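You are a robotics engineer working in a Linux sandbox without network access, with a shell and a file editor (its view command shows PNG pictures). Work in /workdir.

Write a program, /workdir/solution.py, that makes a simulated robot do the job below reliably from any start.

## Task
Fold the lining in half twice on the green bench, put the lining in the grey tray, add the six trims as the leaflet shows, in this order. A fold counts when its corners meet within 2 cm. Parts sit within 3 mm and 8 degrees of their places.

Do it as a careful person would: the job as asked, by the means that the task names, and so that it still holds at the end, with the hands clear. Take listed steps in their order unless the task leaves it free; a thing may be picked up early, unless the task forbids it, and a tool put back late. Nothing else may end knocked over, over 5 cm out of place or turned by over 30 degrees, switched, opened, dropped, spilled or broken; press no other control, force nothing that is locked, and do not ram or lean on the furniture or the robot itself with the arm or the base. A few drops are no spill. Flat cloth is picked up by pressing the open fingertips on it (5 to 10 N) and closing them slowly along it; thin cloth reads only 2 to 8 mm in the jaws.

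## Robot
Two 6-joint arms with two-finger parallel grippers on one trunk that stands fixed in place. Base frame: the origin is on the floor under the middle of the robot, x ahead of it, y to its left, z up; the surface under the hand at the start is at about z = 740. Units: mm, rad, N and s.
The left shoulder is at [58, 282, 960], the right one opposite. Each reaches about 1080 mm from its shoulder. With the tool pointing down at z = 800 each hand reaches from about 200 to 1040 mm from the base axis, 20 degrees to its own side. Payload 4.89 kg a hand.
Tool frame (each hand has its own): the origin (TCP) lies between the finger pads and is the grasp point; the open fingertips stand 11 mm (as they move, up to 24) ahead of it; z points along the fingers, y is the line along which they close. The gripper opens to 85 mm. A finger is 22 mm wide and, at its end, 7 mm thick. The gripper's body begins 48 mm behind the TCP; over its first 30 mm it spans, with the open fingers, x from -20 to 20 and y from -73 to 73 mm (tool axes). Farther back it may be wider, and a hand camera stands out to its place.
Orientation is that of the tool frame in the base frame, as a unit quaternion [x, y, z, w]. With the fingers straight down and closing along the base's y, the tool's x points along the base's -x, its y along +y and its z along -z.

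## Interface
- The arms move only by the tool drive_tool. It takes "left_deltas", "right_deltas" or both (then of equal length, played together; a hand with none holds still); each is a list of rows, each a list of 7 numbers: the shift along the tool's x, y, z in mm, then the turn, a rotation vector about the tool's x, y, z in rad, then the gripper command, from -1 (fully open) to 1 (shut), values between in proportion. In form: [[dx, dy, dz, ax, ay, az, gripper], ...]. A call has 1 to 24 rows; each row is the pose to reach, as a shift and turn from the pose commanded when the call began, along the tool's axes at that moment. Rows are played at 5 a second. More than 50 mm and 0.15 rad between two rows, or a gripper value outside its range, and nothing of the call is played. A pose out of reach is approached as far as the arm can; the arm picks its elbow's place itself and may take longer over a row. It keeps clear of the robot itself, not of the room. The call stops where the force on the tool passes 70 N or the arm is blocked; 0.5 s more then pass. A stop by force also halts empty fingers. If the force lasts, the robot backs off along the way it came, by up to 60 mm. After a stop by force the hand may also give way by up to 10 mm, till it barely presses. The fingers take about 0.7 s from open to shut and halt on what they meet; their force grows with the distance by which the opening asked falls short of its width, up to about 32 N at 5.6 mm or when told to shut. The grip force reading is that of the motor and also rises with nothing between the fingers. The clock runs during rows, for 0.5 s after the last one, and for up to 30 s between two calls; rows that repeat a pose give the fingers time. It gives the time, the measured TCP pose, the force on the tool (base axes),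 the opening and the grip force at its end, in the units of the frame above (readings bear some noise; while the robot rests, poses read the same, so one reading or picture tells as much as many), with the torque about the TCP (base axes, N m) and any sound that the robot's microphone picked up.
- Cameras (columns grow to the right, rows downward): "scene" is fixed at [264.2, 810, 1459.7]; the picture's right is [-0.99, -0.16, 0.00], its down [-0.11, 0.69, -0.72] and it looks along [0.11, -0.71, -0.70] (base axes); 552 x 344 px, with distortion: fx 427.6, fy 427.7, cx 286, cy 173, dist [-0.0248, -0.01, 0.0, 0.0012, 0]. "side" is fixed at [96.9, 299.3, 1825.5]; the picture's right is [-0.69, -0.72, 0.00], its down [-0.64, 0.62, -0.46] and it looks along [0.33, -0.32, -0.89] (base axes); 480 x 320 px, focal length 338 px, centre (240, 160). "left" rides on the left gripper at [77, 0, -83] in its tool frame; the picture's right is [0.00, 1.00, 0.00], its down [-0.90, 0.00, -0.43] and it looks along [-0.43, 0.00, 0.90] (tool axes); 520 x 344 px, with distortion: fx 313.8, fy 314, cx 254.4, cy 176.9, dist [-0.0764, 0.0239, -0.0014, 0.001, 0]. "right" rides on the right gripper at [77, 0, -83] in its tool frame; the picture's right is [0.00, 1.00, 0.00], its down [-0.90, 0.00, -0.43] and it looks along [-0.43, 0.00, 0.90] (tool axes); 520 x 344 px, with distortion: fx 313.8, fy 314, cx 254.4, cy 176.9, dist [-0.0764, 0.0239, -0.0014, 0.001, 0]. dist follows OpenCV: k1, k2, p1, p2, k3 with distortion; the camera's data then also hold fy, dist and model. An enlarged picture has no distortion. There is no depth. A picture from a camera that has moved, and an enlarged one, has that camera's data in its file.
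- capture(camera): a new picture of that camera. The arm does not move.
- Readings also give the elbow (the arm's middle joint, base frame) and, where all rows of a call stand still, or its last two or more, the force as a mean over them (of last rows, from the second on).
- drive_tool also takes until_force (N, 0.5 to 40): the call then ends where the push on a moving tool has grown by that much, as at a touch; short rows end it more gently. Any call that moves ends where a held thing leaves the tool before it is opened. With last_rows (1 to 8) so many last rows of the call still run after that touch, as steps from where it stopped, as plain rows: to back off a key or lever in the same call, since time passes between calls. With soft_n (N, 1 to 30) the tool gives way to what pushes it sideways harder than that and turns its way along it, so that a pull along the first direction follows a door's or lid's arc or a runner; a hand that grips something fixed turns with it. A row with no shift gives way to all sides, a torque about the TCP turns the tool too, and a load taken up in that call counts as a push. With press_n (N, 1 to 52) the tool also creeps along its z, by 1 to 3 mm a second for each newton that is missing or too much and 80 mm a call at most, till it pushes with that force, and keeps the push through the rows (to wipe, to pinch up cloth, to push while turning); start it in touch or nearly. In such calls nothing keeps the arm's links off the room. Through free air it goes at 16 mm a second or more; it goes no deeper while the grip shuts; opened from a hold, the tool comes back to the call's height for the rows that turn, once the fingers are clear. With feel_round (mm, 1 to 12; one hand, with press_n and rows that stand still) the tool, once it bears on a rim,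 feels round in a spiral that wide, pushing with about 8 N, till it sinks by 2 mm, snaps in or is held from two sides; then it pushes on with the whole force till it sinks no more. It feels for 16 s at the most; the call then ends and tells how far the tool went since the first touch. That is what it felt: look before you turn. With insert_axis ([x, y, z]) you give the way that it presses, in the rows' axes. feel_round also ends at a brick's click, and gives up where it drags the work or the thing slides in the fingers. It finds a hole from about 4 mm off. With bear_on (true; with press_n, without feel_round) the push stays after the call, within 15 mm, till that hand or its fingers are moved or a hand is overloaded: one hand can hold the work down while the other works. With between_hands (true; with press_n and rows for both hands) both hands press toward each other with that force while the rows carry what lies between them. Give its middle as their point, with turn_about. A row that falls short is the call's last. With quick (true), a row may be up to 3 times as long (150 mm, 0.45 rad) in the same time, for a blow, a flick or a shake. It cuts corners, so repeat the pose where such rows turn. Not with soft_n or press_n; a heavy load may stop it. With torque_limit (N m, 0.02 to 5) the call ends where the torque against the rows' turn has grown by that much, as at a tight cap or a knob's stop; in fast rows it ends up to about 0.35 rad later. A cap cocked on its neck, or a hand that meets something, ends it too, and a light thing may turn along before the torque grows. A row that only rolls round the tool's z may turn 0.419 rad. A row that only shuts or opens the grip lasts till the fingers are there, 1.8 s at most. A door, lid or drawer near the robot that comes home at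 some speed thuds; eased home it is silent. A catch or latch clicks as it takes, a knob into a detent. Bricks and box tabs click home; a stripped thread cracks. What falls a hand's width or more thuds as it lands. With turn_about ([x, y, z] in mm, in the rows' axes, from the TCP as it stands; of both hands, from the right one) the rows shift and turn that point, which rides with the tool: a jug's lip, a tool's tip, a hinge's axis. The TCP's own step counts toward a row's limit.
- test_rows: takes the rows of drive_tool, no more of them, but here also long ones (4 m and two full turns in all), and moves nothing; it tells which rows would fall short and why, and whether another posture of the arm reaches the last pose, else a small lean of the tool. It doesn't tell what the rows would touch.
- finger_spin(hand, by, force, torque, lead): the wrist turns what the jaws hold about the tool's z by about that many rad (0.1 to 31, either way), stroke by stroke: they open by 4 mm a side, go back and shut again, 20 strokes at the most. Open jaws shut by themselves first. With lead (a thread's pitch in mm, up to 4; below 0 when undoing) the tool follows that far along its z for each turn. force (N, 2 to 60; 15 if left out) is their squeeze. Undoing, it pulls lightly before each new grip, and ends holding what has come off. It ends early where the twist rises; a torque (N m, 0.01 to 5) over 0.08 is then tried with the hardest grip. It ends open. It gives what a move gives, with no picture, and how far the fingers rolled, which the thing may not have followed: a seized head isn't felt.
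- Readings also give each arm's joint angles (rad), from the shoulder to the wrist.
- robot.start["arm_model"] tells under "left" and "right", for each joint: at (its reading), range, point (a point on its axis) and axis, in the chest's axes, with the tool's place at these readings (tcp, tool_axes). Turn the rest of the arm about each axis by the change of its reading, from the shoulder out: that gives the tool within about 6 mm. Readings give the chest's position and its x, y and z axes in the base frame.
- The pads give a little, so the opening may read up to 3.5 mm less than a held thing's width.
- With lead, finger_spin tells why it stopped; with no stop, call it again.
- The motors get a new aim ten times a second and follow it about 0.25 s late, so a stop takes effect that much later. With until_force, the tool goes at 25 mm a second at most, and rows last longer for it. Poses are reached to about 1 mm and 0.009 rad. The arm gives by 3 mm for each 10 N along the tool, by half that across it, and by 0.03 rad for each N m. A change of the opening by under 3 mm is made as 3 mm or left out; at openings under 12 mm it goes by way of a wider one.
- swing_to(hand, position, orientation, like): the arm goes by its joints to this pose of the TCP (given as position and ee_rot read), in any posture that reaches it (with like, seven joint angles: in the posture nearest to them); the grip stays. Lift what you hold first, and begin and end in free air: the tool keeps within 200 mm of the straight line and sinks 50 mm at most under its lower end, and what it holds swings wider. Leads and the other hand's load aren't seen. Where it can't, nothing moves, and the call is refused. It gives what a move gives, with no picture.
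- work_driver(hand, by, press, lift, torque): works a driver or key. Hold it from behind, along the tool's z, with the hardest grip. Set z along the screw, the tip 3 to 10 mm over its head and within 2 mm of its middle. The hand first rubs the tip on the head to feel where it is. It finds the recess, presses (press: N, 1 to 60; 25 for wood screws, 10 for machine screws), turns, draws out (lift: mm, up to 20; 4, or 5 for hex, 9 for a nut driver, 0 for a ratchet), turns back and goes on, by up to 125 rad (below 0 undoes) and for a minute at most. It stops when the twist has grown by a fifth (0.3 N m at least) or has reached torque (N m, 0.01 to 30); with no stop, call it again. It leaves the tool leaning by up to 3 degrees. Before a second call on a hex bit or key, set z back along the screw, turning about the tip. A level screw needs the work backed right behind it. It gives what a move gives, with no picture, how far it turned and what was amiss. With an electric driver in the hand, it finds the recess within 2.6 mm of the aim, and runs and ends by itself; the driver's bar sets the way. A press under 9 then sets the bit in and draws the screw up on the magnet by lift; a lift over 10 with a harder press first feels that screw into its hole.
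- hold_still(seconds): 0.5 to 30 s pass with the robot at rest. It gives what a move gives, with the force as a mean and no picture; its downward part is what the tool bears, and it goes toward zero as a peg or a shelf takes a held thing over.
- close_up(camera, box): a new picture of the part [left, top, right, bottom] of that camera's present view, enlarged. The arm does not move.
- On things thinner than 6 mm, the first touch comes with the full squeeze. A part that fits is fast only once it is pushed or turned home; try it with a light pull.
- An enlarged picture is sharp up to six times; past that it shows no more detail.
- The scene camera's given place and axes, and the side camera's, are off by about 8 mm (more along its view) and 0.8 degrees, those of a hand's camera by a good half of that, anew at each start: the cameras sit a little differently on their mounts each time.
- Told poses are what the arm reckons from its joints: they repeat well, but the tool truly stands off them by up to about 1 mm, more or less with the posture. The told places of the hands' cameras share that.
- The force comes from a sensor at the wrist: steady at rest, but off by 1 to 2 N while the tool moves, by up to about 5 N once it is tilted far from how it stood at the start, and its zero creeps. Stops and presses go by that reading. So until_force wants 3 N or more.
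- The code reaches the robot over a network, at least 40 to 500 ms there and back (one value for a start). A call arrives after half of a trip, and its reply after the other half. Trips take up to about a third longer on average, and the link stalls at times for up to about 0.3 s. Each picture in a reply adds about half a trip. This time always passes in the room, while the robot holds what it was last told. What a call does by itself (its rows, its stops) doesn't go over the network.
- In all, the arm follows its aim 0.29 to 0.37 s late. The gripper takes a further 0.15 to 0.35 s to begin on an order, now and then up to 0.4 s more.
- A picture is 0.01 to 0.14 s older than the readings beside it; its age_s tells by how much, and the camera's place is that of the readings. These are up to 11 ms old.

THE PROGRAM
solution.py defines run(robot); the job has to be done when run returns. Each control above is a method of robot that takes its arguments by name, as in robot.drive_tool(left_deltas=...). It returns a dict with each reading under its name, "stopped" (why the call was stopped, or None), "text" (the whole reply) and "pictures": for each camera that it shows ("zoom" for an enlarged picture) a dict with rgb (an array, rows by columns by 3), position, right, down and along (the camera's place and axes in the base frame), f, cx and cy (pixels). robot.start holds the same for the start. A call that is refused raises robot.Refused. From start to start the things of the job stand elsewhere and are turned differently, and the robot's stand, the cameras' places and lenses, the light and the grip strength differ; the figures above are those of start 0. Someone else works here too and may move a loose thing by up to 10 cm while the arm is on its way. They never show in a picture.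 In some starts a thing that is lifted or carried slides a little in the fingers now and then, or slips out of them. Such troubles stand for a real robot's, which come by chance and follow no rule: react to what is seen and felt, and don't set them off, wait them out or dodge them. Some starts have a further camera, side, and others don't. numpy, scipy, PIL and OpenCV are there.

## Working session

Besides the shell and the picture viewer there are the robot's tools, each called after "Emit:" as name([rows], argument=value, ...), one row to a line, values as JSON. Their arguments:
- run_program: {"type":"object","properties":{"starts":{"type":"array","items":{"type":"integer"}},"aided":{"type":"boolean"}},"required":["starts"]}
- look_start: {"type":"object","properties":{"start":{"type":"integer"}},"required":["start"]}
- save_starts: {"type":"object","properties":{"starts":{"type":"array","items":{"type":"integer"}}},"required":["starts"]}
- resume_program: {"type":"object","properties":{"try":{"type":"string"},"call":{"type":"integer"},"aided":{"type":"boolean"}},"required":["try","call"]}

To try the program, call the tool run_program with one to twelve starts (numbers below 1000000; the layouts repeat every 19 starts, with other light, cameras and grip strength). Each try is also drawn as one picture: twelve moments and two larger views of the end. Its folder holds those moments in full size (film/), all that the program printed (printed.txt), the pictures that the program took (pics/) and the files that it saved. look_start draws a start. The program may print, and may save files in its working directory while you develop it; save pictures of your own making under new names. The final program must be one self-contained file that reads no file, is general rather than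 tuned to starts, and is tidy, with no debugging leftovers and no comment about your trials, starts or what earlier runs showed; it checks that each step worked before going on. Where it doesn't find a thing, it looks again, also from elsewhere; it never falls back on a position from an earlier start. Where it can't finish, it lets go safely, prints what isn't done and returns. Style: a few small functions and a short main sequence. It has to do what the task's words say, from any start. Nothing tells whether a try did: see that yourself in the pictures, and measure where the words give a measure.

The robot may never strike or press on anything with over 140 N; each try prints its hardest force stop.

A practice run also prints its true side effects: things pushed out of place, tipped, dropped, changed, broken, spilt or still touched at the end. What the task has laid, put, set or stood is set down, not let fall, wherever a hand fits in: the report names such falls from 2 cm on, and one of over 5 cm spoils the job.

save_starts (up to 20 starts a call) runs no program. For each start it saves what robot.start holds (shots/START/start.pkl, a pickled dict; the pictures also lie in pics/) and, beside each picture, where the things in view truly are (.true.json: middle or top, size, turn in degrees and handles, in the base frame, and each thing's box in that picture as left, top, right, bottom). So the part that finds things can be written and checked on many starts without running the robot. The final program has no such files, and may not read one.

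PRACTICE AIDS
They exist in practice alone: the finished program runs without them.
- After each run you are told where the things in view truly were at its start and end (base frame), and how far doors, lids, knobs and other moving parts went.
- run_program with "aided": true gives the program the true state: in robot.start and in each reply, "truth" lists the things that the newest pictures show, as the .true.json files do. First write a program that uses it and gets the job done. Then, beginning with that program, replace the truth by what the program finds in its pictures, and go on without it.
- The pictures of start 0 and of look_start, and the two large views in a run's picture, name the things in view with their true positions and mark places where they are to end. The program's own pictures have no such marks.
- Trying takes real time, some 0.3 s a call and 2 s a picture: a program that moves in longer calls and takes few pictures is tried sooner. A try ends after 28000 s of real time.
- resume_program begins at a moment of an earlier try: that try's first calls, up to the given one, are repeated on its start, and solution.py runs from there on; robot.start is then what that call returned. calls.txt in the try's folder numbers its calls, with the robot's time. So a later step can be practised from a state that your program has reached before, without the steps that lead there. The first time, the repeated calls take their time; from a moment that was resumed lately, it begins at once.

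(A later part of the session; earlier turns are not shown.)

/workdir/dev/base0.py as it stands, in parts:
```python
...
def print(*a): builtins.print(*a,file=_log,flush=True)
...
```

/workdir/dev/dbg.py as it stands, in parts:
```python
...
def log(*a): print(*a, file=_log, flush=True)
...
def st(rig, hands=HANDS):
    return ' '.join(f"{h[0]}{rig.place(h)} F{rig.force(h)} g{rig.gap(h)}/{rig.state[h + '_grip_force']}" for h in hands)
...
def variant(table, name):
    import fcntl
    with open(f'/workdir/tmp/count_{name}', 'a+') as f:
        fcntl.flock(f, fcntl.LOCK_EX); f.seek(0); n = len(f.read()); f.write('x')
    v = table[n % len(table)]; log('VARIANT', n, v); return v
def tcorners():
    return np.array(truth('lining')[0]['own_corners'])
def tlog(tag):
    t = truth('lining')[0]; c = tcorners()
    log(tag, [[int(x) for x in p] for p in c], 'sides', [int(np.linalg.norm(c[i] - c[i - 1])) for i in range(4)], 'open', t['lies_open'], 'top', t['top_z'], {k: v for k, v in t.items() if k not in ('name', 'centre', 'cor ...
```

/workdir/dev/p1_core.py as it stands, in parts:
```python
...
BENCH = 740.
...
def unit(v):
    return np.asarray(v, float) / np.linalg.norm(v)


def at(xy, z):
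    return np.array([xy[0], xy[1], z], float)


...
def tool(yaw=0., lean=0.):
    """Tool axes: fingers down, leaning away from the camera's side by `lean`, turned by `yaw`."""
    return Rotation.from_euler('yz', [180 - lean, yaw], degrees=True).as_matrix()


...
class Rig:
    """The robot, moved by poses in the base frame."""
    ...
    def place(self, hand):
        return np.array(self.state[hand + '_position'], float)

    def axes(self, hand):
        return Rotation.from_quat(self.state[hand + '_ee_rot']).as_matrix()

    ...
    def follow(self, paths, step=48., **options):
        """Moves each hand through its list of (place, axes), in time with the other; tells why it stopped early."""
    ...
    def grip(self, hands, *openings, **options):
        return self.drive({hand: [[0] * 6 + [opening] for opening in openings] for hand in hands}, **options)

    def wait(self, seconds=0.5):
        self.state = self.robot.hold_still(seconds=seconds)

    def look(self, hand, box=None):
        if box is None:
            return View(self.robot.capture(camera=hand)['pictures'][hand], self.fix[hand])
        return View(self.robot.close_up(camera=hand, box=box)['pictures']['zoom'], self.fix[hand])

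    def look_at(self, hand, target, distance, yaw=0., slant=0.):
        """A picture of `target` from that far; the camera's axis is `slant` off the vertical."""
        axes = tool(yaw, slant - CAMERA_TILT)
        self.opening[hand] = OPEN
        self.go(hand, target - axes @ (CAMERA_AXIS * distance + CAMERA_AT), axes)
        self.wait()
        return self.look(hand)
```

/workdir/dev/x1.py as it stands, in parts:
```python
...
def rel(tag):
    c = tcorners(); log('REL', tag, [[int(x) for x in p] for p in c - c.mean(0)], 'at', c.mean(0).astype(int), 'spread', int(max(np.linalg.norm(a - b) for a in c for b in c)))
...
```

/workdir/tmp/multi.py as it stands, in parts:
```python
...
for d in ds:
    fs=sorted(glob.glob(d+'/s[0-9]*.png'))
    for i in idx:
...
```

```bash
cd /workdir; cat dev/x1.py dev/x2.py dev/x3.py dev/e26.py dev/dbg.py
```

```text
SIDE = 310.
class Grasp0:
    def __init__(s, hand, corner, towards, v, side=13.):
        s.edge, s.close = sorted(corner.edges, key=lambda e: -e @ towards)
        inward = unit(s.edge - (s.edge @ s.close) * s.close)
        s.held = corner.place + s.close * v['D'] + inward * side
        s.xy = s.held - s.close * v['opening'] / 2
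        s.yaw = half_turn(heading(s.close) - 90, -60 if hand == 'left' else 60)
        s.axes = tool(s.yaw)
def pinch0(rig, grasps, opening):
    rig.opening.update({hand: opening for hand in grasps})
    rig.follow({hand: [(at(g.xy, 900), g.axes), (at(g.xy, BENCH + 28), g.axes)] for hand, g in grasps.items()})
    rig.grip(grasps, *[opening] * 5, press_n=7)
    ops = [*np.linspace(opening, 0, 12)[1:], 0, 0, 0]
    lag = [opening] + ops[:-1]
    rig.press({h: [[*(g.axes.T @ at(g.close, 0)) * (opening - l) / 2, 0, 0, 0, o] for o, l in zip(ops, lag)] for h, g in grasps.items()}, 7)
    rig.grip(grasps, 0, 0)
    return all(rig.gap(hand) > 0.8 for hand in grasps)
def release(rig, hands):
    rig.grip(hands, *np.linspace(8, 80, 5), 80, 80)
    rig.follow({hand: [(rig.place(hand) + [0, 0, 80], None)] for hand in hands}, step=25)
def tip_pose(hand, tip, yaw, trail=0.):
    """fingertips at tip; trail>0: wrist towards -x"""
    for t in np.arange(trail, -40, -1.):
        axes = Rotation.from_euler('y', -t, degrees=True).as_matrix() @ tool(yaw)
        place = tip - axes[:, 2] * 25
        if np.linalg.norm((place - axes[:, 2] * 242)[:2] - SHOULDER[hand]) > np.interp(place[2], [850, 1090], [290, 180]): break
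    return place, axes
def lay2(rig, site, left, right, v):
    across = unit(left.place - right.place)
    G = {'left': Grasp0('left', left, -across, v), 'right': Grasp0('right', right, across, v)}
    rig.follow({hand: [(at(g.xy, TRAVEL), g.axes)] for hand, g in G.items()})
    if not pinch0(rig, G, v['opening']):
        release(rig, HANDS); raise Failed('pinch')
    sides = {'left': np.array([0., 1.]), 'right': np.array([0., -1.])}
    yaw = {h: half_turn(90, G[h].yaw + (heading(-sides[h]) - heading(G[h].edge) + 180) % 360 - 180) for h in HANDS}
    log('yaws', yaw, {h: G[h].yaw for h in HANDS})
    width = min(np.linalg.norm(G['left'].held - G['right'].held), SIDE - 70)
    high = BENCH + SIDE - v['D'] + 25
    x0 = site[0] - 175
    P = lambda h, x, z, w, t=0: tip_pose(h, at([x, site[1]] + sides[h] * w / 2, z), yaw[h], t)
    rig.follow({h: [(at(G[h].held, 900), None), P(h, x0 + 80, high, width)] for h in HANDS}, step=30)
    rig.follow({h: [(P(h, x0 + 80, high, SIDE + 10)[0], None)] for h in HANDS}, step=5, until_force=3)
    width = rig.place('left')[1] - rig.place('right')[1] - 4
    log('width', width, st(rig))
    xe = site[0] + SIDE / 2 - 40
    rig.follow({h: [P(h, x0, high, width)] for h in HANDS}, step=15)
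    rig.wait(1.5)
    rig.follow({h: [P(h, x0 + 10, high - 25, width), P(h, xe - 60, BENCH + 30, width), P(h, xe, BENCH + 10, width)] for h in HANDS}, step=15)
    log('laid', st(rig))
    release(rig, HANDS)
def nearest(lining, xy):
    return min(lining.corners(), key=lambda c: np.linalg.norm(c.place - xy[:2]))

class Grasp:
    def __init__(s, xy, close, lean=(0, 0), yaw0=0., shift=0.):
        s.xy, s.close, s.shift = np.array(xy, float), unit(close), shift
        lean = np.radians(lean)
        s.axes = Rotation.from_rotvec([-lean[1], lean[0], 0]).as_matrix() @ tool(half_turn(heading(close) - 90, yaw0))
        s.low = s.axes[:, 2] * 25 - s.axes[:, 0] * 10 * np.clip(s.axes[2, 0] * 10, -1, 1)
    def pose(s, xy, h): return at(xy, BENCH + h) - s.low, s.axes
def pinch2(rig, grasps, opening, F=7, rate=4):
    rig.opening.update({hand: opening for hand in grasps})
    rig.follow({hand: [g.pose(g.xy, 130), g.pose(g.xy, 8)] for hand, g in grasps.items()})
    rig.grip(grasps, *[opening] * 6, press_n=F)
    ops = [*np.linspace(opening, 0, min(int(opening / rate), 21) + 1)[1:], 0, 0, 0]
    lag = [opening] + ops[:-1]
    rig.press({h: [[*(g.axes.T @ at(g.close, 0)) * g.shift * (opening - l) / 2, 0, 0, 0, o] for o, l in zip(ops, lag)] for h, g in grasps.items()}, F)
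    rig.grip(grasps, 0, 0)
    return all(rig.gap(hand) > 0.8 for hand in grasps)

def errs(tag):
    c = tcorners(); tlog(tag); log('ERR all', [int(np.linalg.norm(c[i] - c[j])) for i in range(4) for j in range(i)])
def leaned(g, xy, h, way, trail):
    R = Rotation.from_rotvec(np.radians(trail) * np.array([-way[1], way[0], 0])).as_matrix()
    return at(xy, BENCH + h) - R @ g.low, R @ g.axes
def drape(rig, G, ends, way, length, drag=45, h1=12, trail=0., first=0.2, peek=False):
    high = length + 20
    S = {h: ends[h] - way * (length + drag) for h in G}
    rig.follow({h: [g.pose(g.xy, high)] for h, g in G.items()}, step=15)
    rig.follow({h: [g.pose(S[h], high)] for h, g in G.items()}, step=15)
    rig.wait(1.5)
    if peek: rig.look('right'); tlog('HANG')
    rig.follow({h: [leaned(g, S[h] + way * drag * first, high - 25, way, trail * .2), leaned(g, ends[h] - way * 45, 30, way, trail), leaned(g, ends[h], h1 + trail / 5, way, trail)] for h, g in G.items()}, step=15)
    if peek: rig.look('right'); tlog('DOWN')
    release(rig, list(G))
def to_fold1(rig, site, end=95, mid=154, skew=0):
    v = dict(D=36, opening=42)
    L = find_lining(rig, np.array([420., -340.]))
    c = tcorners(); a, b = nearest(L, c[2]), nearest(L, c[3]); a.place, b.place = c[2][:2], c[3][:2]
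    lay2(rig, site, a, b, v)
    find_lining(rig, site); tlog('LAID')
    c = tcorners()[:, :2]
    across = unit(c[1] - c[0]); G = {}
    for h, n, f, s in (('left', c[1], c[2], -1), ('right', c[0], c[3], 1)):
        d = unit(f - n); G[h] = Grasp(n + d * (mid + s * skew) + across * s * 13, d, yaw0=60 * s)
    rig.follow({h: [g.pose(g.xy, 300)] for h, g in G.items()})
    if not pinch2(rig, G, 42): release(rig, HANDS); raise Failed('pinch')
    way = np.array([across[1], -across[0]])
    drape(rig, G, {h: G[h].xy + way * end for h in G}, way, 135)
    L = find_lining(rig, site + [30, 0]); errs('FOLD1')
    return L
trace(state=('pinch2',))
def rel(tag):
    c = tcorners(); log('REL', tag, [[int(x) for x in p] for p in c - c.mean(0)], 'at', c.mean(0).astype(int), 'spread', int(max(np.linalg.norm(a - b) for a in c for b in c)))
def reachable(hand, place, axes):
    tip = place + axes[:, 2] * 25
    for t in np.arange(0, 45, 1.):
        a = Rotation.from_euler('y', t, degrees=True).as_matrix() @ axes
        p = tip - a[:, 2] * 25
        if np.linalg.norm((p - a[:, 2] * 242)[:2] - SHOULDER[hand]) > np.interp(p[2], [850, 1090], [290, 180]): break
    return p, a
def edge_grasp(held, inward, opening, lean=(0, 0), yaw0=0.):
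    g = Grasp(held - inward * opening / 2, inward, lean, yaw0, shift=1); g.held = held
    return g
def sfold(rig, G, line, d, D, find, k=22, drag=40, apex=75, h1=10):
    """line[h]: where that hand's track crosses the bottom edge's final place"""
    L = SIDE - D
    P = lambda h, u, z: reachable(h, *G[h].pose(line[h] + d * u, z))
    rig.follow({h: [g.pose(g.held, 25), g.pose(g.held - d * 80, 170), P(h, 100, L + 25)] for h, g in G.items()}, step=20)
    rig.wait(1.5); rig.look('right'); tlog('HANG')
    rig.follow({h: [P(h, 85, L - 8), P(h, -10, L - 28), P(h, -120, L - 110), P(h, -165, L - 165)] for h in G}, step=12)
    for h in G: rig.look(h)
    tlog('HALF'); log('HALF', st(rig))
    line = find(line)
    rig.follow({h: [P(h, -k - 100, apex + 10), P(h, -k - 30, apex * .6), P(h, -k, h1)] for h in G}, step=12)
    release(rig, list(G))
def rot2(v, deg):
    c, s = np.cos(np.radians(deg)), np.sin(np.radians(deg)); return np.array([c * v[0] - s * v[1], s * v[0] + c * v[1]])
def turned(g, deg):
    import copy; n = copy.copy(g); R = Rotation.from_euler('z', deg, degrees=True).as_matrix(); n.axes, n.low = R @ g.axes, R @ g.low; return n
def to_strip(rig, site, direct, crease):
    L = find_lining(rig, np.array([420., -340.]))
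    c = tcorners(); a, b = nearest(L, c[2]), nearest(L, c[3]); a.place, b.place = c[2][:2], c[3][:2]
    lay2(rig, site, a, b, dict(D=36, opening=42))
    find_lining(rig, site)
    c = tcorners()[:, :2]; G = {}
    if direct:
        way = unit(c[2] - c[1] + c[3] - c[0])
        G = {'left': Grasp((c[2] + c[3]) / 2 - way * 13, c[2] - c[3]), 'right': Grasp((c[0] + c[1]) / 2 + way * 13, c[1] - c[0])}
    else:
        across = unit(c[1] - c[0])
        for h, n, f, s in (('left', c[1], c[2], -1), ('right', c[0], c[3], 1)):
            d = unit(f - n); G[h] = Grasp(n + d * 155 + across * s * 13, d, yaw0=60 * s)
    rig.follow({h: [g.pose(g.xy, 300)] for h, g in G.items()})
    if not pinch2(rig, G, 42): release(rig, HANDS); raise Failed('pinch')
    half = (G['left'].xy - G['right'].xy) / 2; mid = G['right'].xy + half; turn = -heading(half)
    S = {'left': 1, 'right': -1}
    P = lambda h, m, z, k=1: reachable(h, *turned(G[h], turn * k).pose(m + S[h] * rot2(half, turn * k), z))
    start = crease - [0, 180]
    rig.follow({h: [P(h, mid, 155, 0)] + [P(h, mid + (start - mid) * k, 155, k) for k in (.2, .4, .6, .8, 1)] for h in G}, step=15)
    rig.wait(1.5)
    rig.follow({h: [P(h, start + [0, 9], 130), P(h, crease - [0, 45], 30), P(h, crease, 12)] for h in G}, step=15)
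    release(rig, HANDS)
    L = find_lining(rig, crease - [0, 60]); errs('FOLD1')
    return L
def tilt(g, deg):
    R = Rotation.from_rotvec(np.radians(deg) * np.array([-g.close[1], g.close[0], 0])).as_matrix(); g.axes, g.low = R @ g.axes, R @ g.low; return g

def drape2(rig, G, ends, way, length, v, drag=45, first=0.2):
    high = length + 20; trail = v['trail']; h1 = v.get('h1', 12)
    S = {h: ends[h] - way * (length + drag) for h in G}
    rig.follow({h: [g.pose(g.xy, high)] for h, g in G.items()}, step=15)
    rig.follow({h: [g.pose(S[h], high)] for h, g in G.items()}, step=15)
    if v.get('stretch'):
        out = unit(rig.place('left') - rig.place('right')); w0 = np.linalg.norm(rig.place('left') - rig.place('right'))
        rig.follow({h: [(rig.place(h) + out * s * 10, None)] for h, s in (('left', 1), ('right', -1))}, step=2, until_force=3)
        more = np.linalg.norm(rig.place('left') - rig.place('right')) - w0; log('REL stretch', more, st(rig))
        for h, s in (('left', 1), ('right', -1)):
            S[h] = S[h] + out[:2] * s * (more / 2 - 1); ends[h] = ends[h] + out[:2] * s * (more / 2 - 1)
    rig.wait(1.5)
    rig.look('right'); rig.look('left'); rel('HANG')
    rig.follow({h: [leaned(g, S[h] + way * drag * first, high - 25, way, trail * .2), leaned(g, ends[h] - way * 45, 30, way, trail), leaned(g, ends[h], h1 + trail / 8, way, trail)] for h, g in G.items()}, step=15)
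    rig.look('right'); rel('DOWN')
    if not trail and not v['sweep']: return release(rig, list(G))
    rig.grip(G, 8, 14, 20, 20, 20)
    if v['sweep']:
        rig.follow({h: [leaned(g, ends[h] + way * 10, v['sweep'] + trail / 6, way, trail), leaned(g, ends[h] + way * 50, v['sweep'] + trail / 6, way, trail)] for h, g in G.items()}, step=6)
    else:
        rig.follow({h: [(rig.place(h) - rig.axes(h)[:, 2] * 40, None)] for h in G}, step=8)
    rig.follow({h: [(rig.place(h) + [0, 0, 100], None)] for h in G}, step=25)
def laid(rig, site):
    L = find_lining(rig, np.array([420., -340.]))
    c = tcorners(); a, b = nearest(L, c[2]), nearest(L, c[3]); a.place, b.place = c[2][:2], c[3][:2]
    lay2(rig, site, a, b, dict(D=36, opening=42))
    find_lining(rig, site); tlog('LAID')
def fold1(rig, site, v, end=95):
    c = tcorners()[:, :2]
    across = unit(c[1] - c[0]); G = {}
    for h, n, f, s in (('left', c[1], c[2], -1), ('right', c[0], c[3], 1)):
        d = unit(f - n); G[h] = Grasp(n + d * 155 + across * s * 13, d, yaw0=60 * s)
    rig.follow({h: [g.pose(g.xy, 300)] for h, g in G.items()})
    if not pinch2(rig, G, 42): release(rig, HANDS); raise Failed('pinch')
    way = np.array([across[1], -across[0]])
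    drape2(rig, G, {h: G[h].xy + way * end for h in G}, way, 135, v)
    L = find_lining(rig, site + [30, 0]); c = tcorners()
    log('REL F1 bottom-top', c[2] - c[1], c[3] - c[0], 'top', truth('lining')[0]['top_z'])
    return L
def lens():
    c = tcorners(); return np.array([np.linalg.norm(c[0] - c[1]), np.linalg.norm(c[2] - c[3])])
def iron(rig):
    c = tcorners()[:, :2]; e = unit(c[2] - c[3]); back = np.array([-e[1], e[0]])
    G = {'left': Grasp(c[2] - e * 40 + back * 17, e), 'right': Grasp(c[3] + e * 40 + back * 17, e)}
    rig.opening.update({h: 55 for h in HANDS})
    rig.follow({h: [g.pose(g.xy, 300), g.pose(g.xy, 40)] for h, g in G.items()})
    rig.follow({h: [g.pose(g.xy, 3)] for h, g in G.items()}, step=6)
    rig.grip(G, *[55] * 6, press_n=5)
    rig.follow({h: [g.pose(g.xy, 60), g.pose(g.xy + (e * 170 if h == 'left' else e * 115), 100)] for h, g in G.items()})
    g = G['right']; rig.follow({'right': [g.pose(g.xy + e * 115, 30), g.pose(g.xy + e * 115, 3)]}, step=10)
    rig.grip(['right'], *[55] * 6, press_n=5)
    rig.follow({'right': [g.pose(g.xy + e * 115, 60)]})
def sweep(rig, G, ends, way, h=7, run=50):
    rig.grip(G, 8, 14, 20, 20, 20)
    rig.follow({k: [g.pose(ends[k] + way * 10, h), g.pose(ends[k] + way * run, h)] for k, g in G.items()}, step=6)
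    rig.follow({k: [(rig.place(k) + [0, 0, 100], None)] for k in G}, step=25)
def look_tray(rig):
    park(rig, 'right'); rig.look_at('left', np.array([400., 170, 746]), 400)
def strip():
    c = tcorners()[:, :2]; l, r = (c[1] + c[2]) / 2, (c[0] + c[3]) / 2
    across = unit(l - r); way = np.array([across[1], -across[0]]); m = (l + r) / 2
    return m, across, way
def drape3(rig, G, ends, way, depth, v):
    trail, drag = v['trail'], v.get('drag', 45)
    P = lambda h, back, z, t=0: leaned(G[h], ends[h] - way * back, z, way, t)
    rig.follow({h: [g.pose(g.xy, 177 - depth[h])] for h, g in G.items()}, step=15)
    rig.follow({h: [P(h, 135 + drag, 177 - depth[h])] for h in G}, step=15)
    rig.wait(1.5); rig.look('right'); rel('HANG')
    D = {h: depth[h] - 22 for h in G}
    rig.follow({h: [P(h, 135 + drag * .7, 130 - D[h], trail * .2), P(h, 45 + D[h] * .7, 30 - D[h] * .3, trail), P(h, D[h], v.get('h1', 12) + trail / 8, trail)] for h in G}, step=15)
    rig.look('right'); rel('DOWN')
    rig.grip(G, 8, 14, 20, 20, 20)
    if v['sweep']:
        rig.follow({h: [P(h, D[h] - 10, v['sweep'] + trail / 6, trail), P(h, -45, v['sweep'] + trail / 6, trail)] for h in G}, step=6)
    else:
        rig.follow({h: [(rig.place(h) - rig.axes(h)[:, 2] * (40 + D[h]), None)] for h in G}, step=8)
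    rig.follow({h: [(rig.place(h) + [0, 0, 100], None)] for h in G}, step=25)
def fold2(rig, v, L):
    m, across, way = strip()
    o = L.outline[np.abs((L.outline - m) @ across) < 15]; far = ((o - m) @ way).max()
    gl = Grasp(m + way * (far - v.get('k', 15)), across, way * 20); gr = Grasp(m + way * v.get('e', 30), across, -way * 15)
    rig.follow({'left': [gl.pose(gl.xy, 300)], 'right': [gr.pose(gr.xy, 300)]})
    l0 = lens()
    pinch2(rig, {'left': gl}, 44, 8)
    rig.follow({'left': [gl.pose(gl.xy, v['h'])]}, step=10)
    rig.opening['right'] = v['op']
    rig.follow({'right': [gr.pose(gr.xy, v['h'] + 25)]})
    rig.look('right'); g1 = l0 - lens()
    off = (strip()[0] - gr.xy) @ across
    gr.xy = gr.xy + across * off
    rig.follow({'right': [gr.pose(gr.xy, v['h'] + 20), gr.pose(gr.xy, v['hr'])]}, step=12)
    if v['comb']:
        rig.grip(['right'], *np.linspace(v['op'], v['comb'], 12)[1:], v['comb'], v['comb'])
        rig.look('right'); g2 = l0 - lens(); depth = 25
        rig.follow({'right': [gr.pose(gr.xy, v['hr'] + (g2.mean() + v['comb']) / 2 - depth - 5)]}, step=6)
        rig.grip(['right'], 8, 0, 0, 0)
    else:
        rig.grip(['right'], *np.linspace(v['op'], 0, 14)[1:], 0, 0, 0)
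        rig.look('right'); g2 = l0 - lens(); depth = g2.mean() / 2 - 3
    rig.look('right')
    log('REL gather', g1, g2, l0 - lens(), 'off', round(off, 1), round((strip()[0] - gr.xy) @ across, 1), 'gaps', rig.gap('left'), rig.gap('right'))
    G = {'left': gl, 'right': gr}
    drape3(rig, G, {h: g.xy + across * v.get('end', 55) for h, g in G.items()}, across, {'left': 22, 'right': depth}, v)
    L = find_lining(rig, m + way * 70 - across * 20); rel('FOLD2'); log('REL top', truth('lining')[0]['top_z'])
    return L
def transfer(rig, v, L, home, H='left'):
    (cx, cy), (w, h), a = cv2.minAreaRect(L.outline.astype(np.float32)); d = bearing((a + 45) % 90 - 45 + 90); side = np.array([d[1], -d[0]])
    m = np.array([cx, cy])
    o = L.outline[np.abs((L.outline - m) @ side) < 20]; far = ((o - m) @ d).max()
    g = Grasp(m + d * (far - v.get('tk', 15)), side, yaw0=-90)
    rig.follow({'right': [(np.array([400., -400, 1080]), tool())], H: [g.pose(g.xy, 250)]})
    ok = pinch2(rig, {H: g}, v.get('top', 30), 8)
    p = g.xy; e = home + d * (far - 15)
    rig.follow({H: [g.pose(p + d * 5, 25), g.pose(p + d * 25, 45)]}, step=10)
    rig.follow({H: [g.pose([e[0], 80], 45), g.pose(e - d * 40, 40), g.pose(e, 14)]}, step=12); gap = rig.gap(H)
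    release(rig, [H])
    rig.look_at(H, at(home, 746), 350); rel('END'); log('REL top', truth('lining')[0]['top_z'], ok, gap)
def tipped(tip, axes): return np.asarray(tip, float) - axes[:, 2] * 24, axes
def side_look(rig, target, dist=330, az=-100, el=30):
    d = -np.r_[bearing(az) * np.cos(np.radians(el)), np.sin(np.radians(el))]
    rig.look_at('right', np.asarray(target, float), dist, yaw=az + 180, slant=90 - el)
def run(robot):
    rig = Rig(robot); rig.opening.update(left=0, right=0)
    rig.grip(['right'], 8, 14, 20, 20, 20)
    rig.follow({'right': [(rig.place('right') - rig.axes('right')[:, 2] * 40, None)]}, step=8)
    rig.follow({'right': [(rig.place('right') + [0, 0, 100], None), (np.array([400., -480, 950]), tool(90))]})
    M = rig.place('left') + rig.axes('left')[:, 2] * 24; log(M); tlog('c')
    side_look(rig, [430, -200, 800], 420, -95, 35)
    for dx, dy, z, yaw in ((-20, -5, 70, -90), (-40, -40, 140, -70), (-40, -100, 165, -20), (-45, -170, 165, 40), (-60, -235, 160, 90)):
        rig.follow({'left': [tipped([M[0] + dx, M[1] + dy, BENCH + z], tool(yaw))]}, step=12)
        rig.wait(1); rig.look('right'); rig.look('left'); tlog(f'{rig.place("left")}')


import pickle, time, functools, os
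np.set_printoptions(precision=1, suppress=True, linewidth=200)
_log = open('log.txt', 'a'); _t0 = time.time(); _n = [0]; _calls = [0]; _rig = [None]
def log(*a): print(*a, file=_log, flush=True)
def truth(name, state=None):
    return [t for t in (state or _last[0]).get('truth') or [] if t['name'] == name]
_last = [{}]
def st(rig, hands=HANDS):
    return ' '.join(f"{h[0]}{rig.place(h)} F{rig.force(h)} g{rig.gap(h)}/{rig.state[h + '_grip_force']}" for h in hands)
class _Robot:
    def __init__(s, r): s._r = r; s.start = _last[0] = r.start; s.Refused = r.Refused
    def __getattr__(s, k):
        def f(**kw):
            _calls[0] += 1
            r = getattr(s._r, k)(**kw)
            if r.get('truth'): _last[0] = r
            if k in ('capture', 'close_up'):
                _n[0] += 1
                cam = kw['camera']
                pickle.dump({'r': r, 'fix': _rig[0].fix.get(cam) if _rig[0] else None, 'hand': cam}, open(f's{_n[0]:03d}_{cam[0]}.pkl', 'wb'))
                cv2.imwrite(f's{_n[0]:03d}_{cam[0]}.png', next(iter(r['pictures'].values()))['rgb'][:, :, ::-1])
            elif k != 'test_rows':
                extra = [l for l in r['text'].split('\n') if not any(w in l for w in ('_position', '_ee_rot', '_force', '_torque', '_gap', 'joint', 'elbow', 'chest', 'clock', 'mean force', 'stops so far', 'hardest press'))]
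                extra = [l[:260] for l in extra + [l for l in r['text'].split('\n') if 'short' in l or 'reach' in l or 'other arm' in l] if 'stopped in' not in l]
                if r.get('stopped') or extra: log(f"    !call {_calls[0]} {k} {[(a, b) for a, b in kw.items() if 'deltas' not in a]} stopped={str(r.get('stopped'))[:75]} {extra}")
            return r
        return f
_init = Rig.__init__
def _rinit(s, robot):
    _init(s, _Robot(robot)); _rig[0] = s
Rig.__init__ = _rinit
def _short(a):
    if isinstance(a, (Rig, Bench)): return ''
    if isinstance(a, Corner): return f'C{a.place} d{a.doubt:.1f}'
    if isinstance(a, Lining):
        t = truth('lining')
        return f"L area {a.area / 9e4:.2f} c{a.centre} {[_short(c) for c in a.corners()[:4]]}" + (f" TRUE {[[int(x) for x in c] for c in t[0]['own_corners']]} open {t[0]['lies_open']}" if t else '')
    if isinstance(a, dict): return str({k: _short(v) for k, v in a.items()})
    if isinstance(a, (tuple, list)): return '(' + ' '.join(_short(v) for v in a) + ')'
    if isinstance(a, np.ndarray) and a.size > 6: return ''
    if isinstance(a, float): return f'{a:.1f}'
    if hasattr(a, '__dict__'): return type(a).__name__ + str({k: _short(v) for k, v in a.__dict__.items() if isinstance(v, (float, int, str, np.ndarray)) and np.size(v) < 7})
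    return str(a)
def trace(*names, state=()):
    for name in names + tuple(state):
        def wrap(f, name=name):
            def g(*a, **k):
                c = _calls[0]
                try: r = f(*a, **k)
                except Failed as e: log(f'{name} FAILED {e}'); raise
                rig = _rig[0]
                log(f"[{c}-{_calls[0]} s{_n[0]} t{rig.state['clock']:.0f} r{time.time() - _t0:.0f}] {name} {' '.join(_short(x) for x in a)} {_short(k) if k else ''} -> {_short(r) if r is not None else ''}", st(rig) if name in state else '')
                return r
            return g
        if name in globals(): globals()[name] = wrap(globals()[name])
def keep(rig, bench, **more):
    pickle.dump(dict(fix=rig.fix, bench=bench.__dict__, **more), open('keep.pkl', 'wb'))
def restore(rig, run):
    import glob
    k = pickle.load(open(glob.glob(f'/workdir/runs/{run}/keep.pkl')[0], 'rb'))
    rig.fix = k['fix']; b = Bench.__new__(Bench); b.__dict__.update(k['bench'])
    for h in HANDS: rig.opening[h] = 0. if rig.state[h + '_grip_force'] > 8 else rig.gap(h)
    return b
def variant(table, name):
    import fcntl
    with open(f'/workdir/tmp/count_{name}', 'a+') as f:
        fcntl.flock(f, fcntl.LOCK_EX); f.seek(0); n = len(f.read()); f.write('x')
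    v = table[n % len(table)]; log('VARIANT', n, v); return v
def tcorners():
    return np.array(truth('lining')[0]['own_corners'])
def tlog(tag):
    t = truth('lining')[0]; c = tcorners()
    log(tag, [[int(x) for x in p] for p in c], 'sides', [int(np.linalg.norm(c[i] - c[i - 1])) for i in range(4)], 'open', t['lies_open'], 'top', t['top_z'], {k: v for k, v in t.items() if k not in ('name', 'centre', 'corners', 'top_z', 'own_corners', 'lies_open', 'box')})
```

Emit:
resume_program(try="039_start152", call=35, aided=true)

```text
start 152: the program ran to its end; ended at 115 s after 26 calls; force stops 0; side effects: lining is still touched; picture: runs/040_start152/film.png
truly, at the start (base frame, mm): lining middle [407.0, -355.0, 753.0], its own corners [[380.0, -401.0, 741.0], [317.0, -346.0, 741.0], [361.0, -203.0, 741.0], [522.0, -417.0, 741.0]], 38% lying open; green bench top [620.0, 125.0, 740.0], turned 90.0 degrees; grey tray top [360.0, 170.0, 746.0], turned -90.0 degrees; small webbing roll middle [540.0, 433.0, 761.0], turned -9.0 degrees; small thread cone middle [466.0, 446.0, 788.0], turned -84.0 degrees; zip tape roll middle [418.0, 368.0, 764.0], turned -84.0 degrees; wound bobbin middle [406.0, 421.0, 755.0], turned 35.0 degrees; wound bobbin middle [357.0, 361.0, 755.0], turned -50.0 degrees; strap buckle middle [247.0, 392.0, 755.0], turned 75.0 degrees; tray leaflet middle [690.0, -10.0, 873.0], turned -90.0 degrees; trims board middle [400.0, 401.0, 747.0], turned -84.0 degrees; grey tray middle [420.0, 170.0, 774.0], turned -90.0 degrees
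truly, at the end (base frame, mm): lining middle [423.0, -240.0, 783.0], its own corners [[353.0, -295.0, 741.0], [429.0, -277.0, 758.0], [438.0, -279.0, 763.0], [353.0, -292.0, 741.0]], 20% lying open; green bench top [620.0, 125.0, 740.0], turned 90.0 degrees; grey tray top [360.0, 170.0, 746.0], turned -90.0 degrees; small webbing roll middle [540.0, 433.0, 761.0], turned -9.0 degrees; small thread cone middle [466.0, 446.0, 788.0], turned -84.0 degrees; zip tape roll middle [418.0, 368.0, 764.0], turned -84.0 degrees; wound bobbin middle [406.0, 421.0, 755.0], turned 35.0 degrees; wound bobbin middle [357.0, 361.0, 755.0], turned -50.0 degrees; strap buckle middle [247.0, 392.0, 755.0], turned 75.0 degrees; tray leaflet middle [690.0, -10.0, 873.0], turned -90.0 degrees
```

```bash
cd /workdir; cat tmp/rows.py; cat runs/040*/log.txt | cut -c1-300; python3 tmp/rows.py '040*' 1,2,3,4,5 r
```

```text
import cv2,glob,numpy as np,sys
# rows.py 'glob' idx,idx [cam] : one row per run
rows=[];idx=[int(i) for i in sys.argv[2].split(',')]; cam=sys.argv[3] if len(sys.argv)>3 else '?'
W=min(1400//len(idx),440);H=W*344//520
for d in sorted(glob.glob('/workdir/runs/'+sys.argv[1])):
    f=sorted(glob.glob(d+f'/s0*_{cam}.png')); r=[]
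    for i in idx:
        try: im=cv2.resize(cv2.imread(f[i]),(W,H),interpolation=cv2.INTER_AREA); cv2.putText(im,d.split('/')[-1].replace('start','')+' '+f[i][-10:-4],(3,12),0,.4,(0,255,255))
        except IndexError: im=np.zeros((H,W,3),np.uint8)
        r.append(im)
    rows.append(np.hstack(r))
cv2.imwrite('/workdir/tmp/a.png',np.vstack(rows))
[482.5 -28.  757.8]
c [[346, -327, 741], [342, -17, 745], [345, -12, 744], [345, -323, 741]] sides [4, 310, 5, 311] open 0.5 top 769.0 {}
[463.3 -32.7 834.3] [[349, -321, 741], [349, -10, 743], [352, -5, 742], [349, -318, 741]] sides [3, 311, 5, 313] open 0.45 top 825.0 {}
[442.3 -68.3 903.3] [[353, -312, 741], [442, -36, 742], [451, -33, 745], [353, -308, 741]] sides [4, 289, 9, 291] open 0.33 top 894.0 {}
[ 442.3 -127.8  929.3] [[353, -296, 741], [415, -120, 767], [421, -94, 773], [353, -292, 741]] sides [4, 188, 27, 211] open 0.28 top 920.0 {}
[ 437.4 -197.9  928.9] [[353, -295, 741], [383, -170, 777], [380, -174, 777], [353, -292, 741]] sides [3, 133, 5, 126] open 0.25 top 919.0 {}
[ 422.2 -263.4  924.5] [[353, -295, 741], [428, -277, 758], [437, -279, 763], [353, -292, 741]] sides [3, 78, 10, 87] open 0.2 top 914.0 {}
```

View /workdir/tmp/a.png

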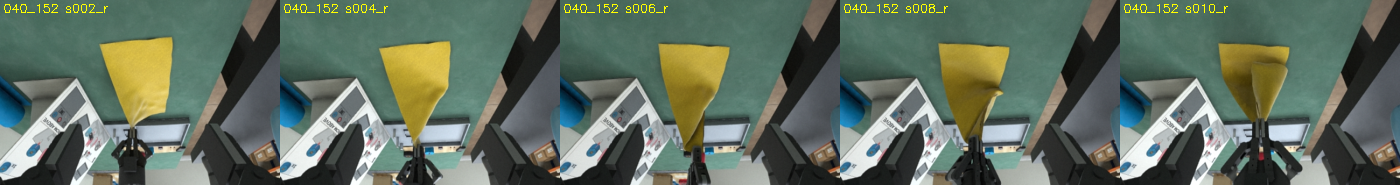

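```bash
cd /workdir; python3 - <<'E'
import cv2,glob,numpy as np
f=sorted(glob.glob('runs/040*/s0*_r.png'))[1:]
ims=[cv2.resize(cv2.rotate(cv2.imread(x)[30:330,140:380],cv2.ROTATE_180),None,fx=1.2,fy=1.2,interpolation=cv2.INTER_CUBIC) for x in f]
g=sorted(glob.glob('runs/040*/s0*_l.png'))
im2=[cv2.resize(cv2.imread(x),(288,190)) for x in g]
cv2.imwrite('tmp/a.png',np.vstack([np.hstack(ims),np.hstack(im2)]))
E
```

```text
(no output)
```

View /workdir/tmp/a.png

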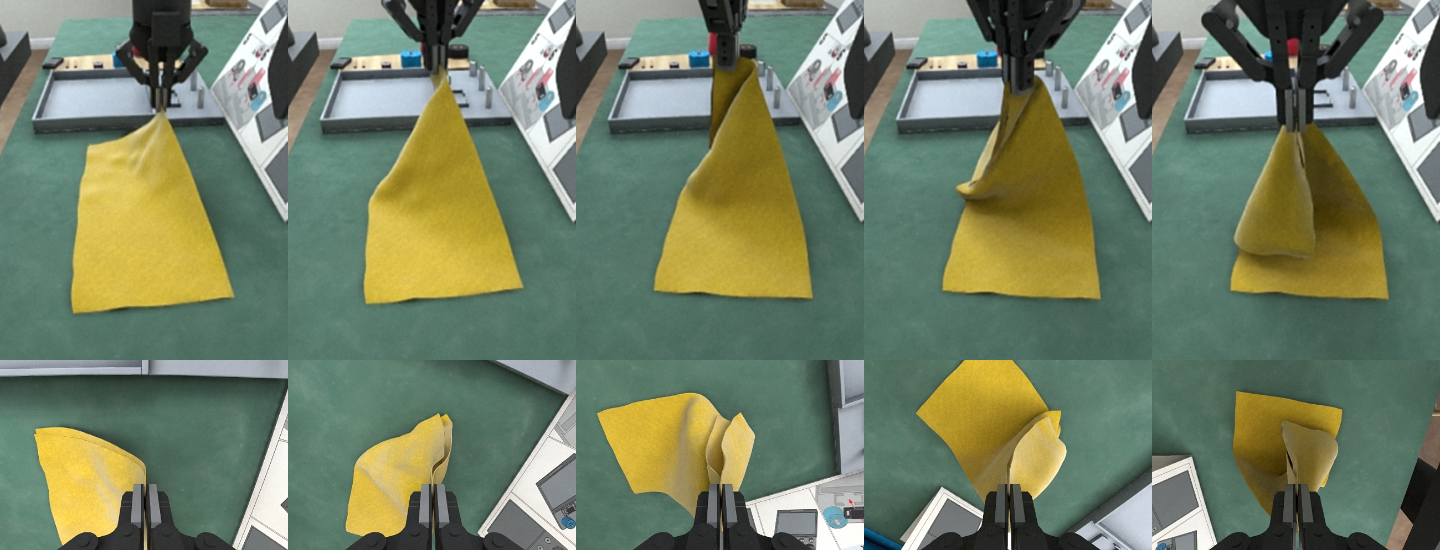

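```bash
cd /workdir; cat > dev/x4.py <<'E'
def tipped(tip, axes): return np.asarray(tip, float) - axes[:, 2] * 24, axes
def Rax(axis, deg): return Rotation.from_rotvec(unit(axis) * np.radians(deg)).as_matrix()
def uturn(rig, v):
    rig.grip(['right'], 8, 14, 20, 20, 20)
    rig.follow({'right': [(rig.place('right') - rig.axes('right')[:, 2] * 40, None)]}, step=8)
    M = rig.place('left') + rig.axes('left')[:, 2] * 24
    rig.opening['right'] = v['op']
    rig.follow({'right': [(rig.place('right') + [0, 0, 100], None), tipped([M[0] - 30, M[1] - 400, 850], tool(90, 40))]})
    rig.follow({'left': [tipped([M[0] + dx, M[1] + dy, BENCH + z], tool(yaw)) for dx, dy, z, yaw in v['path']]}, step=12)
    rig.wait(1); rig.look('right'); rig.look('left'); tlog(f'{rig.place("left")}')
def side_grasp(rig, v):
    c = tcorners(); P = (c[1] + c[2]) / 2
    M = rig.place('left') + rig.axes('left')[:, 2] * 24
    A = tool(v['az'], v['tilt']); e = unit(M - P); z = A[:, 2]
    tip = P + e * v['up'] + unit(z - (z @ e) * e) * v['depth']
    rig.follow({'right': [tipped(tip - z * 90, A)]})
    rig.look('right')
    rig.follow({'right': [tipped(tip, A)]}, step=12)
    rig.look('right'); rig.look('left')
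    rig.grip(['right'], *np.linspace(v['op'], 0, 6)[1:], 0, 0, 0)
    rig.look('right'); rig.look('left'); c = tcorners()
    A = rig.axes('right'); tip = rig.place('right') + A[:, 2] * 24
    log('HELD', (c[1] - tip) @ A, (c[2] - tip) @ A, st(rig))
    return ((c[1] + c[2]) / 2 - tip) @ A
def put_over(rig, v, held):
    c = tcorners(); P = (c[0] + c[3])[:2] / 2
    d, w = v.get('d', np.array([0., 1.])), v.get('w', np.array([1., 0.]))
    R0 = rig.axes('right'); R1 = tool(90, v['tilt1']) @ Rax([0, 0, 1], v.get('roll', 90))
    tipR = at(P - d * held[2] - w * held[0], BENCH + v['h'])
    L1 = Rax([0, 1, 0], 35) @ tool(90); tipL = at(P + w * v['W'] + d * 13, BENCH + 18)
    r0 = rig.place('right') + R0[:, 2] * 24; L0 = rig.axes('left'); l0 = rig.place('left') + L0[:, 2] * 24
    e0, e1 = l0 - r0, tipL - tipR; log('edge', np.linalg.norm(e0), np.linalg.norm(e1))
    paths = {'left': [], 'right': []}
    for k in np.linspace(0, 1, 6)[1:]:
        r = r0 + (tipR - r0) * k + [0, 0, 15 * np.sin(k * np.pi)]
        e = unit(e0 + (e1 - e0) * k) * (np.linalg.norm(e0) * (1 - k) + np.linalg.norm(e1) * k)
        mix = lambda a, b: a @ Rotation.from_rotvec(Rotation.from_matrix(a.T @ b).as_rotvec() * k).as_matrix()
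        paths['right'].append(tipped(r, mix(R0, R1))); paths['left'].append(tipped(r + e, mix(L0, L1)))
    rig.follow(paths, step=8)
    rig.look('right'); rig.look('left'); rel('DOWN'); log(st(rig))
def let_go(rig, hand):
    rig.grip([hand], 8, 14, 20, 20, 20)
    rig.follow({hand: [(rig.place(hand) - rig.axes(hand)[:, 2] * 45, None)]}, step=8)
    rig.follow({hand: [(rig.place(hand) + [0, 0, 100], None)]})
E
cat > dev/e27.py <<'E'
PATH = ((-20, -5, 70, -90), (-40, -40, 135, -70), (-40, -100, 155, -20), (-45, -170, 160, 40), (-60, -235, 160, 90))
TABLE = [dict(op=50, path=PATH, az=110, tilt=70, up=22, depth=22, tilt1=50, h=10, W=138)]
def run(robot):
    rig = Rig(robot); rig.opening.update(left=0, right=0)
    v = variant(TABLE, 'e27')
    uturn(rig, v)
    held = side_grasp(rig, v)
    put_over(rig, v, held)
    let_go(rig, 'left')
    P = tcorners()[0]
    rig.look_at('left', P + [50, 50, 0], 280, yaw=-90, slant=25); rel('LEFT OFF')
    let_go(rig, 'right')
    rig.look('left'); rel('FOLD2'); tlog('end')
E
python3 -c "
from scipy.spatial.transform import Rotation as R
import numpy as np
np.set_printoptions(precision=2,suppress=True)
t=lambda yaw=0,lean=0: R.from_euler('yz',[180-lean,yaw],degrees=True).as_matrix()
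print(t(90,70)); print(t(90,50)@R.from_euler('z',90,degrees=True).as_matrix()); print(R.from_euler('y',35,degrees=True).as_matrix()@t(90))"
dev/mk x1 x2 x3 x4 e27
```

```text
[[-0.   -1.    0.  ]
 [-0.34  0.    0.94]
 [-0.94  0.   -0.34]]
[[-1.   -0.    0.  ]
 [ 0.    0.64  0.77]
 [-0.    0.77 -0.64]]
[[-0.   -0.82 -0.57]
 [-1.    0.    0.  ]
 [ 0.    0.57 -0.82]]
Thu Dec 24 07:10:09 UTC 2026
```

```bash
cd /workdir; sed -i "s/A = tool(v\['az'\], v\['tilt'\])/A = tool(v['az'] - 180, -v['tilt'])/; s/R1 = tool(90, v\['tilt1'\])/R1 = tool(-90, -v['tilt1'])/; s/850\], tool(90, 40))/850], tool(-90, -40))/" dev/x4.py
python3 -c "
from scipy.spatial.transform import Rotation as R
import numpy as np
np.set_printoptions(precision=2,suppress=True)
t=lambda yaw=0,lean=0: R.from_euler('yz',[180-lean,yaw],degrees=True).as_matrix()
print(t(-70,-70)); print(t(-90,-50)@R.from_euler('z',90,degrees=True).as_matrix())"
grep -n "yaw0=60" dev/x2.py | cut -c1-200
dev/mk x1 x2 x3 x4 e27
```

```text
[[-0.12  0.94 -0.32]
 [ 0.32  0.34  0.88]
 [ 0.94  0.   -0.34]]
[[ 1.    0.   -0.  ]
 [ 0.   -0.64  0.77]
 [ 0.   -0.77 -0.64]]
33:        d = unit(f - n); G[h] = Grasp(n + d * 155 + across * s * 13, d, yaw0=60 * s)
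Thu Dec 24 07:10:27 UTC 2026
```

Emit:
resume_program(try="039_start152", call=35, aided=true)

```text
start 152: the program crashed; ended at 141 s after 24 calls; force stops 0; side effects: lining is still touched; picture: runs/041_start152/film.png
truly, at the start (base frame, mm): lining middle [407.0, -355.0, 753.0], its own corners [[380.0, -401.0, 741.0], [317.0, -346.0, 741.0], [361.0, -203.0, 741.0], [522.0, -417.0, 741.0]], 38% lying open; green bench top [620.0, 125.0, 740.0], turned 90.0 degrees; grey tray top [360.0, 170.0, 746.0], turned -90.0 degrees; small webbing roll middle [540.0, 433.0, 761.0], turned -9.0 degrees; small thread cone middle [466.0, 446.0, 788.0], turned -84.0 degrees; zip tape roll middle [418.0, 368.0, 764.0], turned -84.0 degrees; wound bobbin middle [406.0, 421.0, 755.0], turned 35.0 degrees; wound bobbin middle [357.0, 361.0, 755.0], turned -50.0 degrees; strap buckle middle [247.0, 392.0, 755.0], turned 75.0 degrees; tray leaflet middle [690.0, -10.0, 873.0], turned -90.0 degrees; trims board middle [400.0, 401.0, 747.0], turned -84.0 degrees; grey tray middle [420.0, 170.0, 774.0], turned -90.0 degrees
truly, at the end (base frame, mm): lining middle [417.0, -265.0, 750.0], its own corners [[339.0, -315.0, 741.0], [349.0, -297.0, 753.0], [352.0, -300.0, 763.0], [339.0, -306.0, 741.0]], 20% lying open; green bench top [620.0, 125.0, 740.0], turned 90.0 degrees; grey tray top [360.0, 170.0, 746.0], turned -90.0 degrees; small webbing roll middle [540.0, 433.0, 761.0], turned -9.0 degrees; small thread cone middle [466.0, 446.0, 788.0], turned -84.0 degrees; zip tape roll middle [418.0, 368.0, 764.0], turned -84.0 degrees; wound bobbin middle [406.0, 421.0, 755.0], turned 35.0 degrees; wound bobbin middle [357.0, 361.0, 755.0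], turned -50.0 degrees; strap buckle middle [247.0, 392.0, 755.0], turned 75.0 degrees; tray leaflet middle [690.0, -10.0, 873.0], turned -90.0 degrees; roll of pouch cloth middle [854.0, -400.0, 782.0], turned -180.0 degrees
Traceback (most recent call last):
  File "solution.py", line 928, in run
    let_go(rig, 'left')
    ~~~~~~^^^^^^^^^^^^^
  File "solution.py", line 919, in let_go
    rig.follow({hand: [(rig.place(hand) + [0, 0, 100], None)]})
    ~~~~~~~~~~^^^^^^^^^^^^^^^^^^^^^^^^^^^^^^^^^^^^^^^^^^^^^^^^^
  File "solution.py", line 215, in follow
    row = first + self.drive(rows, **options)
                  ~~~~~~~~~~^^^^^^^^^^^^^^^^^
  File "solution.py", line 171, in drive
    raise Failed('the arm cannot get there')
<run_path>.Failed: the arm cannot get there
```

```bash
cd /workdir; cat > tmp/all.py <<'E'
import cv2,glob,numpy as np,sys
# all.py 'glob' ncols [idx,...] : the pictures of one run
d=sorted(glob.glob('/workdir/runs/'+sys.argv[1]))[-1]; n=int(sys.argv[2]); f=sorted(glob.glob(d+'/s[0-9]*.png'))
if len(sys.argv)>3: f=[f[int(i)] for i in sys.argv[3].split(',') if int(i)<len(f)]
W=min(1400//n,520);H=W*344//520; ims=[]
for x in f:
    im=cv2.resize(cv2.imread(x),(W,H),interpolation=cv2.INTER_AREA); cv2.putText(im,x.split('/')[-1][:-4],(3,12),0,.4,(0,255,255)); ims.append(im)
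while len(ims)%n: ims.append(np.zeros((H,W,3),np.uint8))
cv2.imwrite('/workdir/tmp/a.png',np.vstack([np.hstack(ims[i:i+n]) for i in range(0,len(ims),n)]))
E
cat runs/041*/log.txt | cut -c1-260; python3 tmp/all.py '041*' 4
```

```text
VARIANT 0 {'op': 50, 'path': ((-20, -5, 70, -90), (-40, -40, 135, -70), (-40, -100, 155, -20), (-45, -170, 160, 40), (-60, -235, 160, 90)), 'az': 110, 'tilt': 70, 'up': 22, 'depth': 22, 'tilt1': 50, 'h': 10, 'W': 138}
[ 424.3 -263.7  924. ] [[350, -303, 741], [418, -278, 758], [418, -278, 762], [350, -299, 741]] sides [4, 74, 4, 74] open 0.19 top 914.0 {}
HELD [-27.8   1.1 -10.5] [-27.6  -1.6 -18.5] l[ 424.3 -263.7  924. ] F[-0.1  0.4  0.3] g2.1/35.8 r[ 419.  -276.4  788.8] F[ 0.2 -1.2  1.6] g2.4/8.1
edge 120.40647079546405 110.57613772303317
REL DOWN [[-6, -10, -8], [5, 7, 3], [7, 4, 13], [-6, -1, -8]] at [ 345 -304  749] spread 29
l[ 501.3 -286.6  777.7] F[ 0.  -2.   1.6] g2.1/35.2 r[ 378.3 -304.9  766.1] F[-0.2  0.9  2.1] g2.7/9.4
    !call 23 drive_tool [] stopped=None ['left hand out of reach, approached as far as the arm can: row 1 (row 1: joint 3 at its end (1 is at the shoulder); short by 7.0 mm and 0.0 rad)']
    !call 24 drive_tool [] stopped=None ['left hand out of reach, approached as far as the arm can: row 2 (row 2: joint 3 at its end (1 is at the shoulder); short by 34.0 mm and 0.0 rad)']
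```

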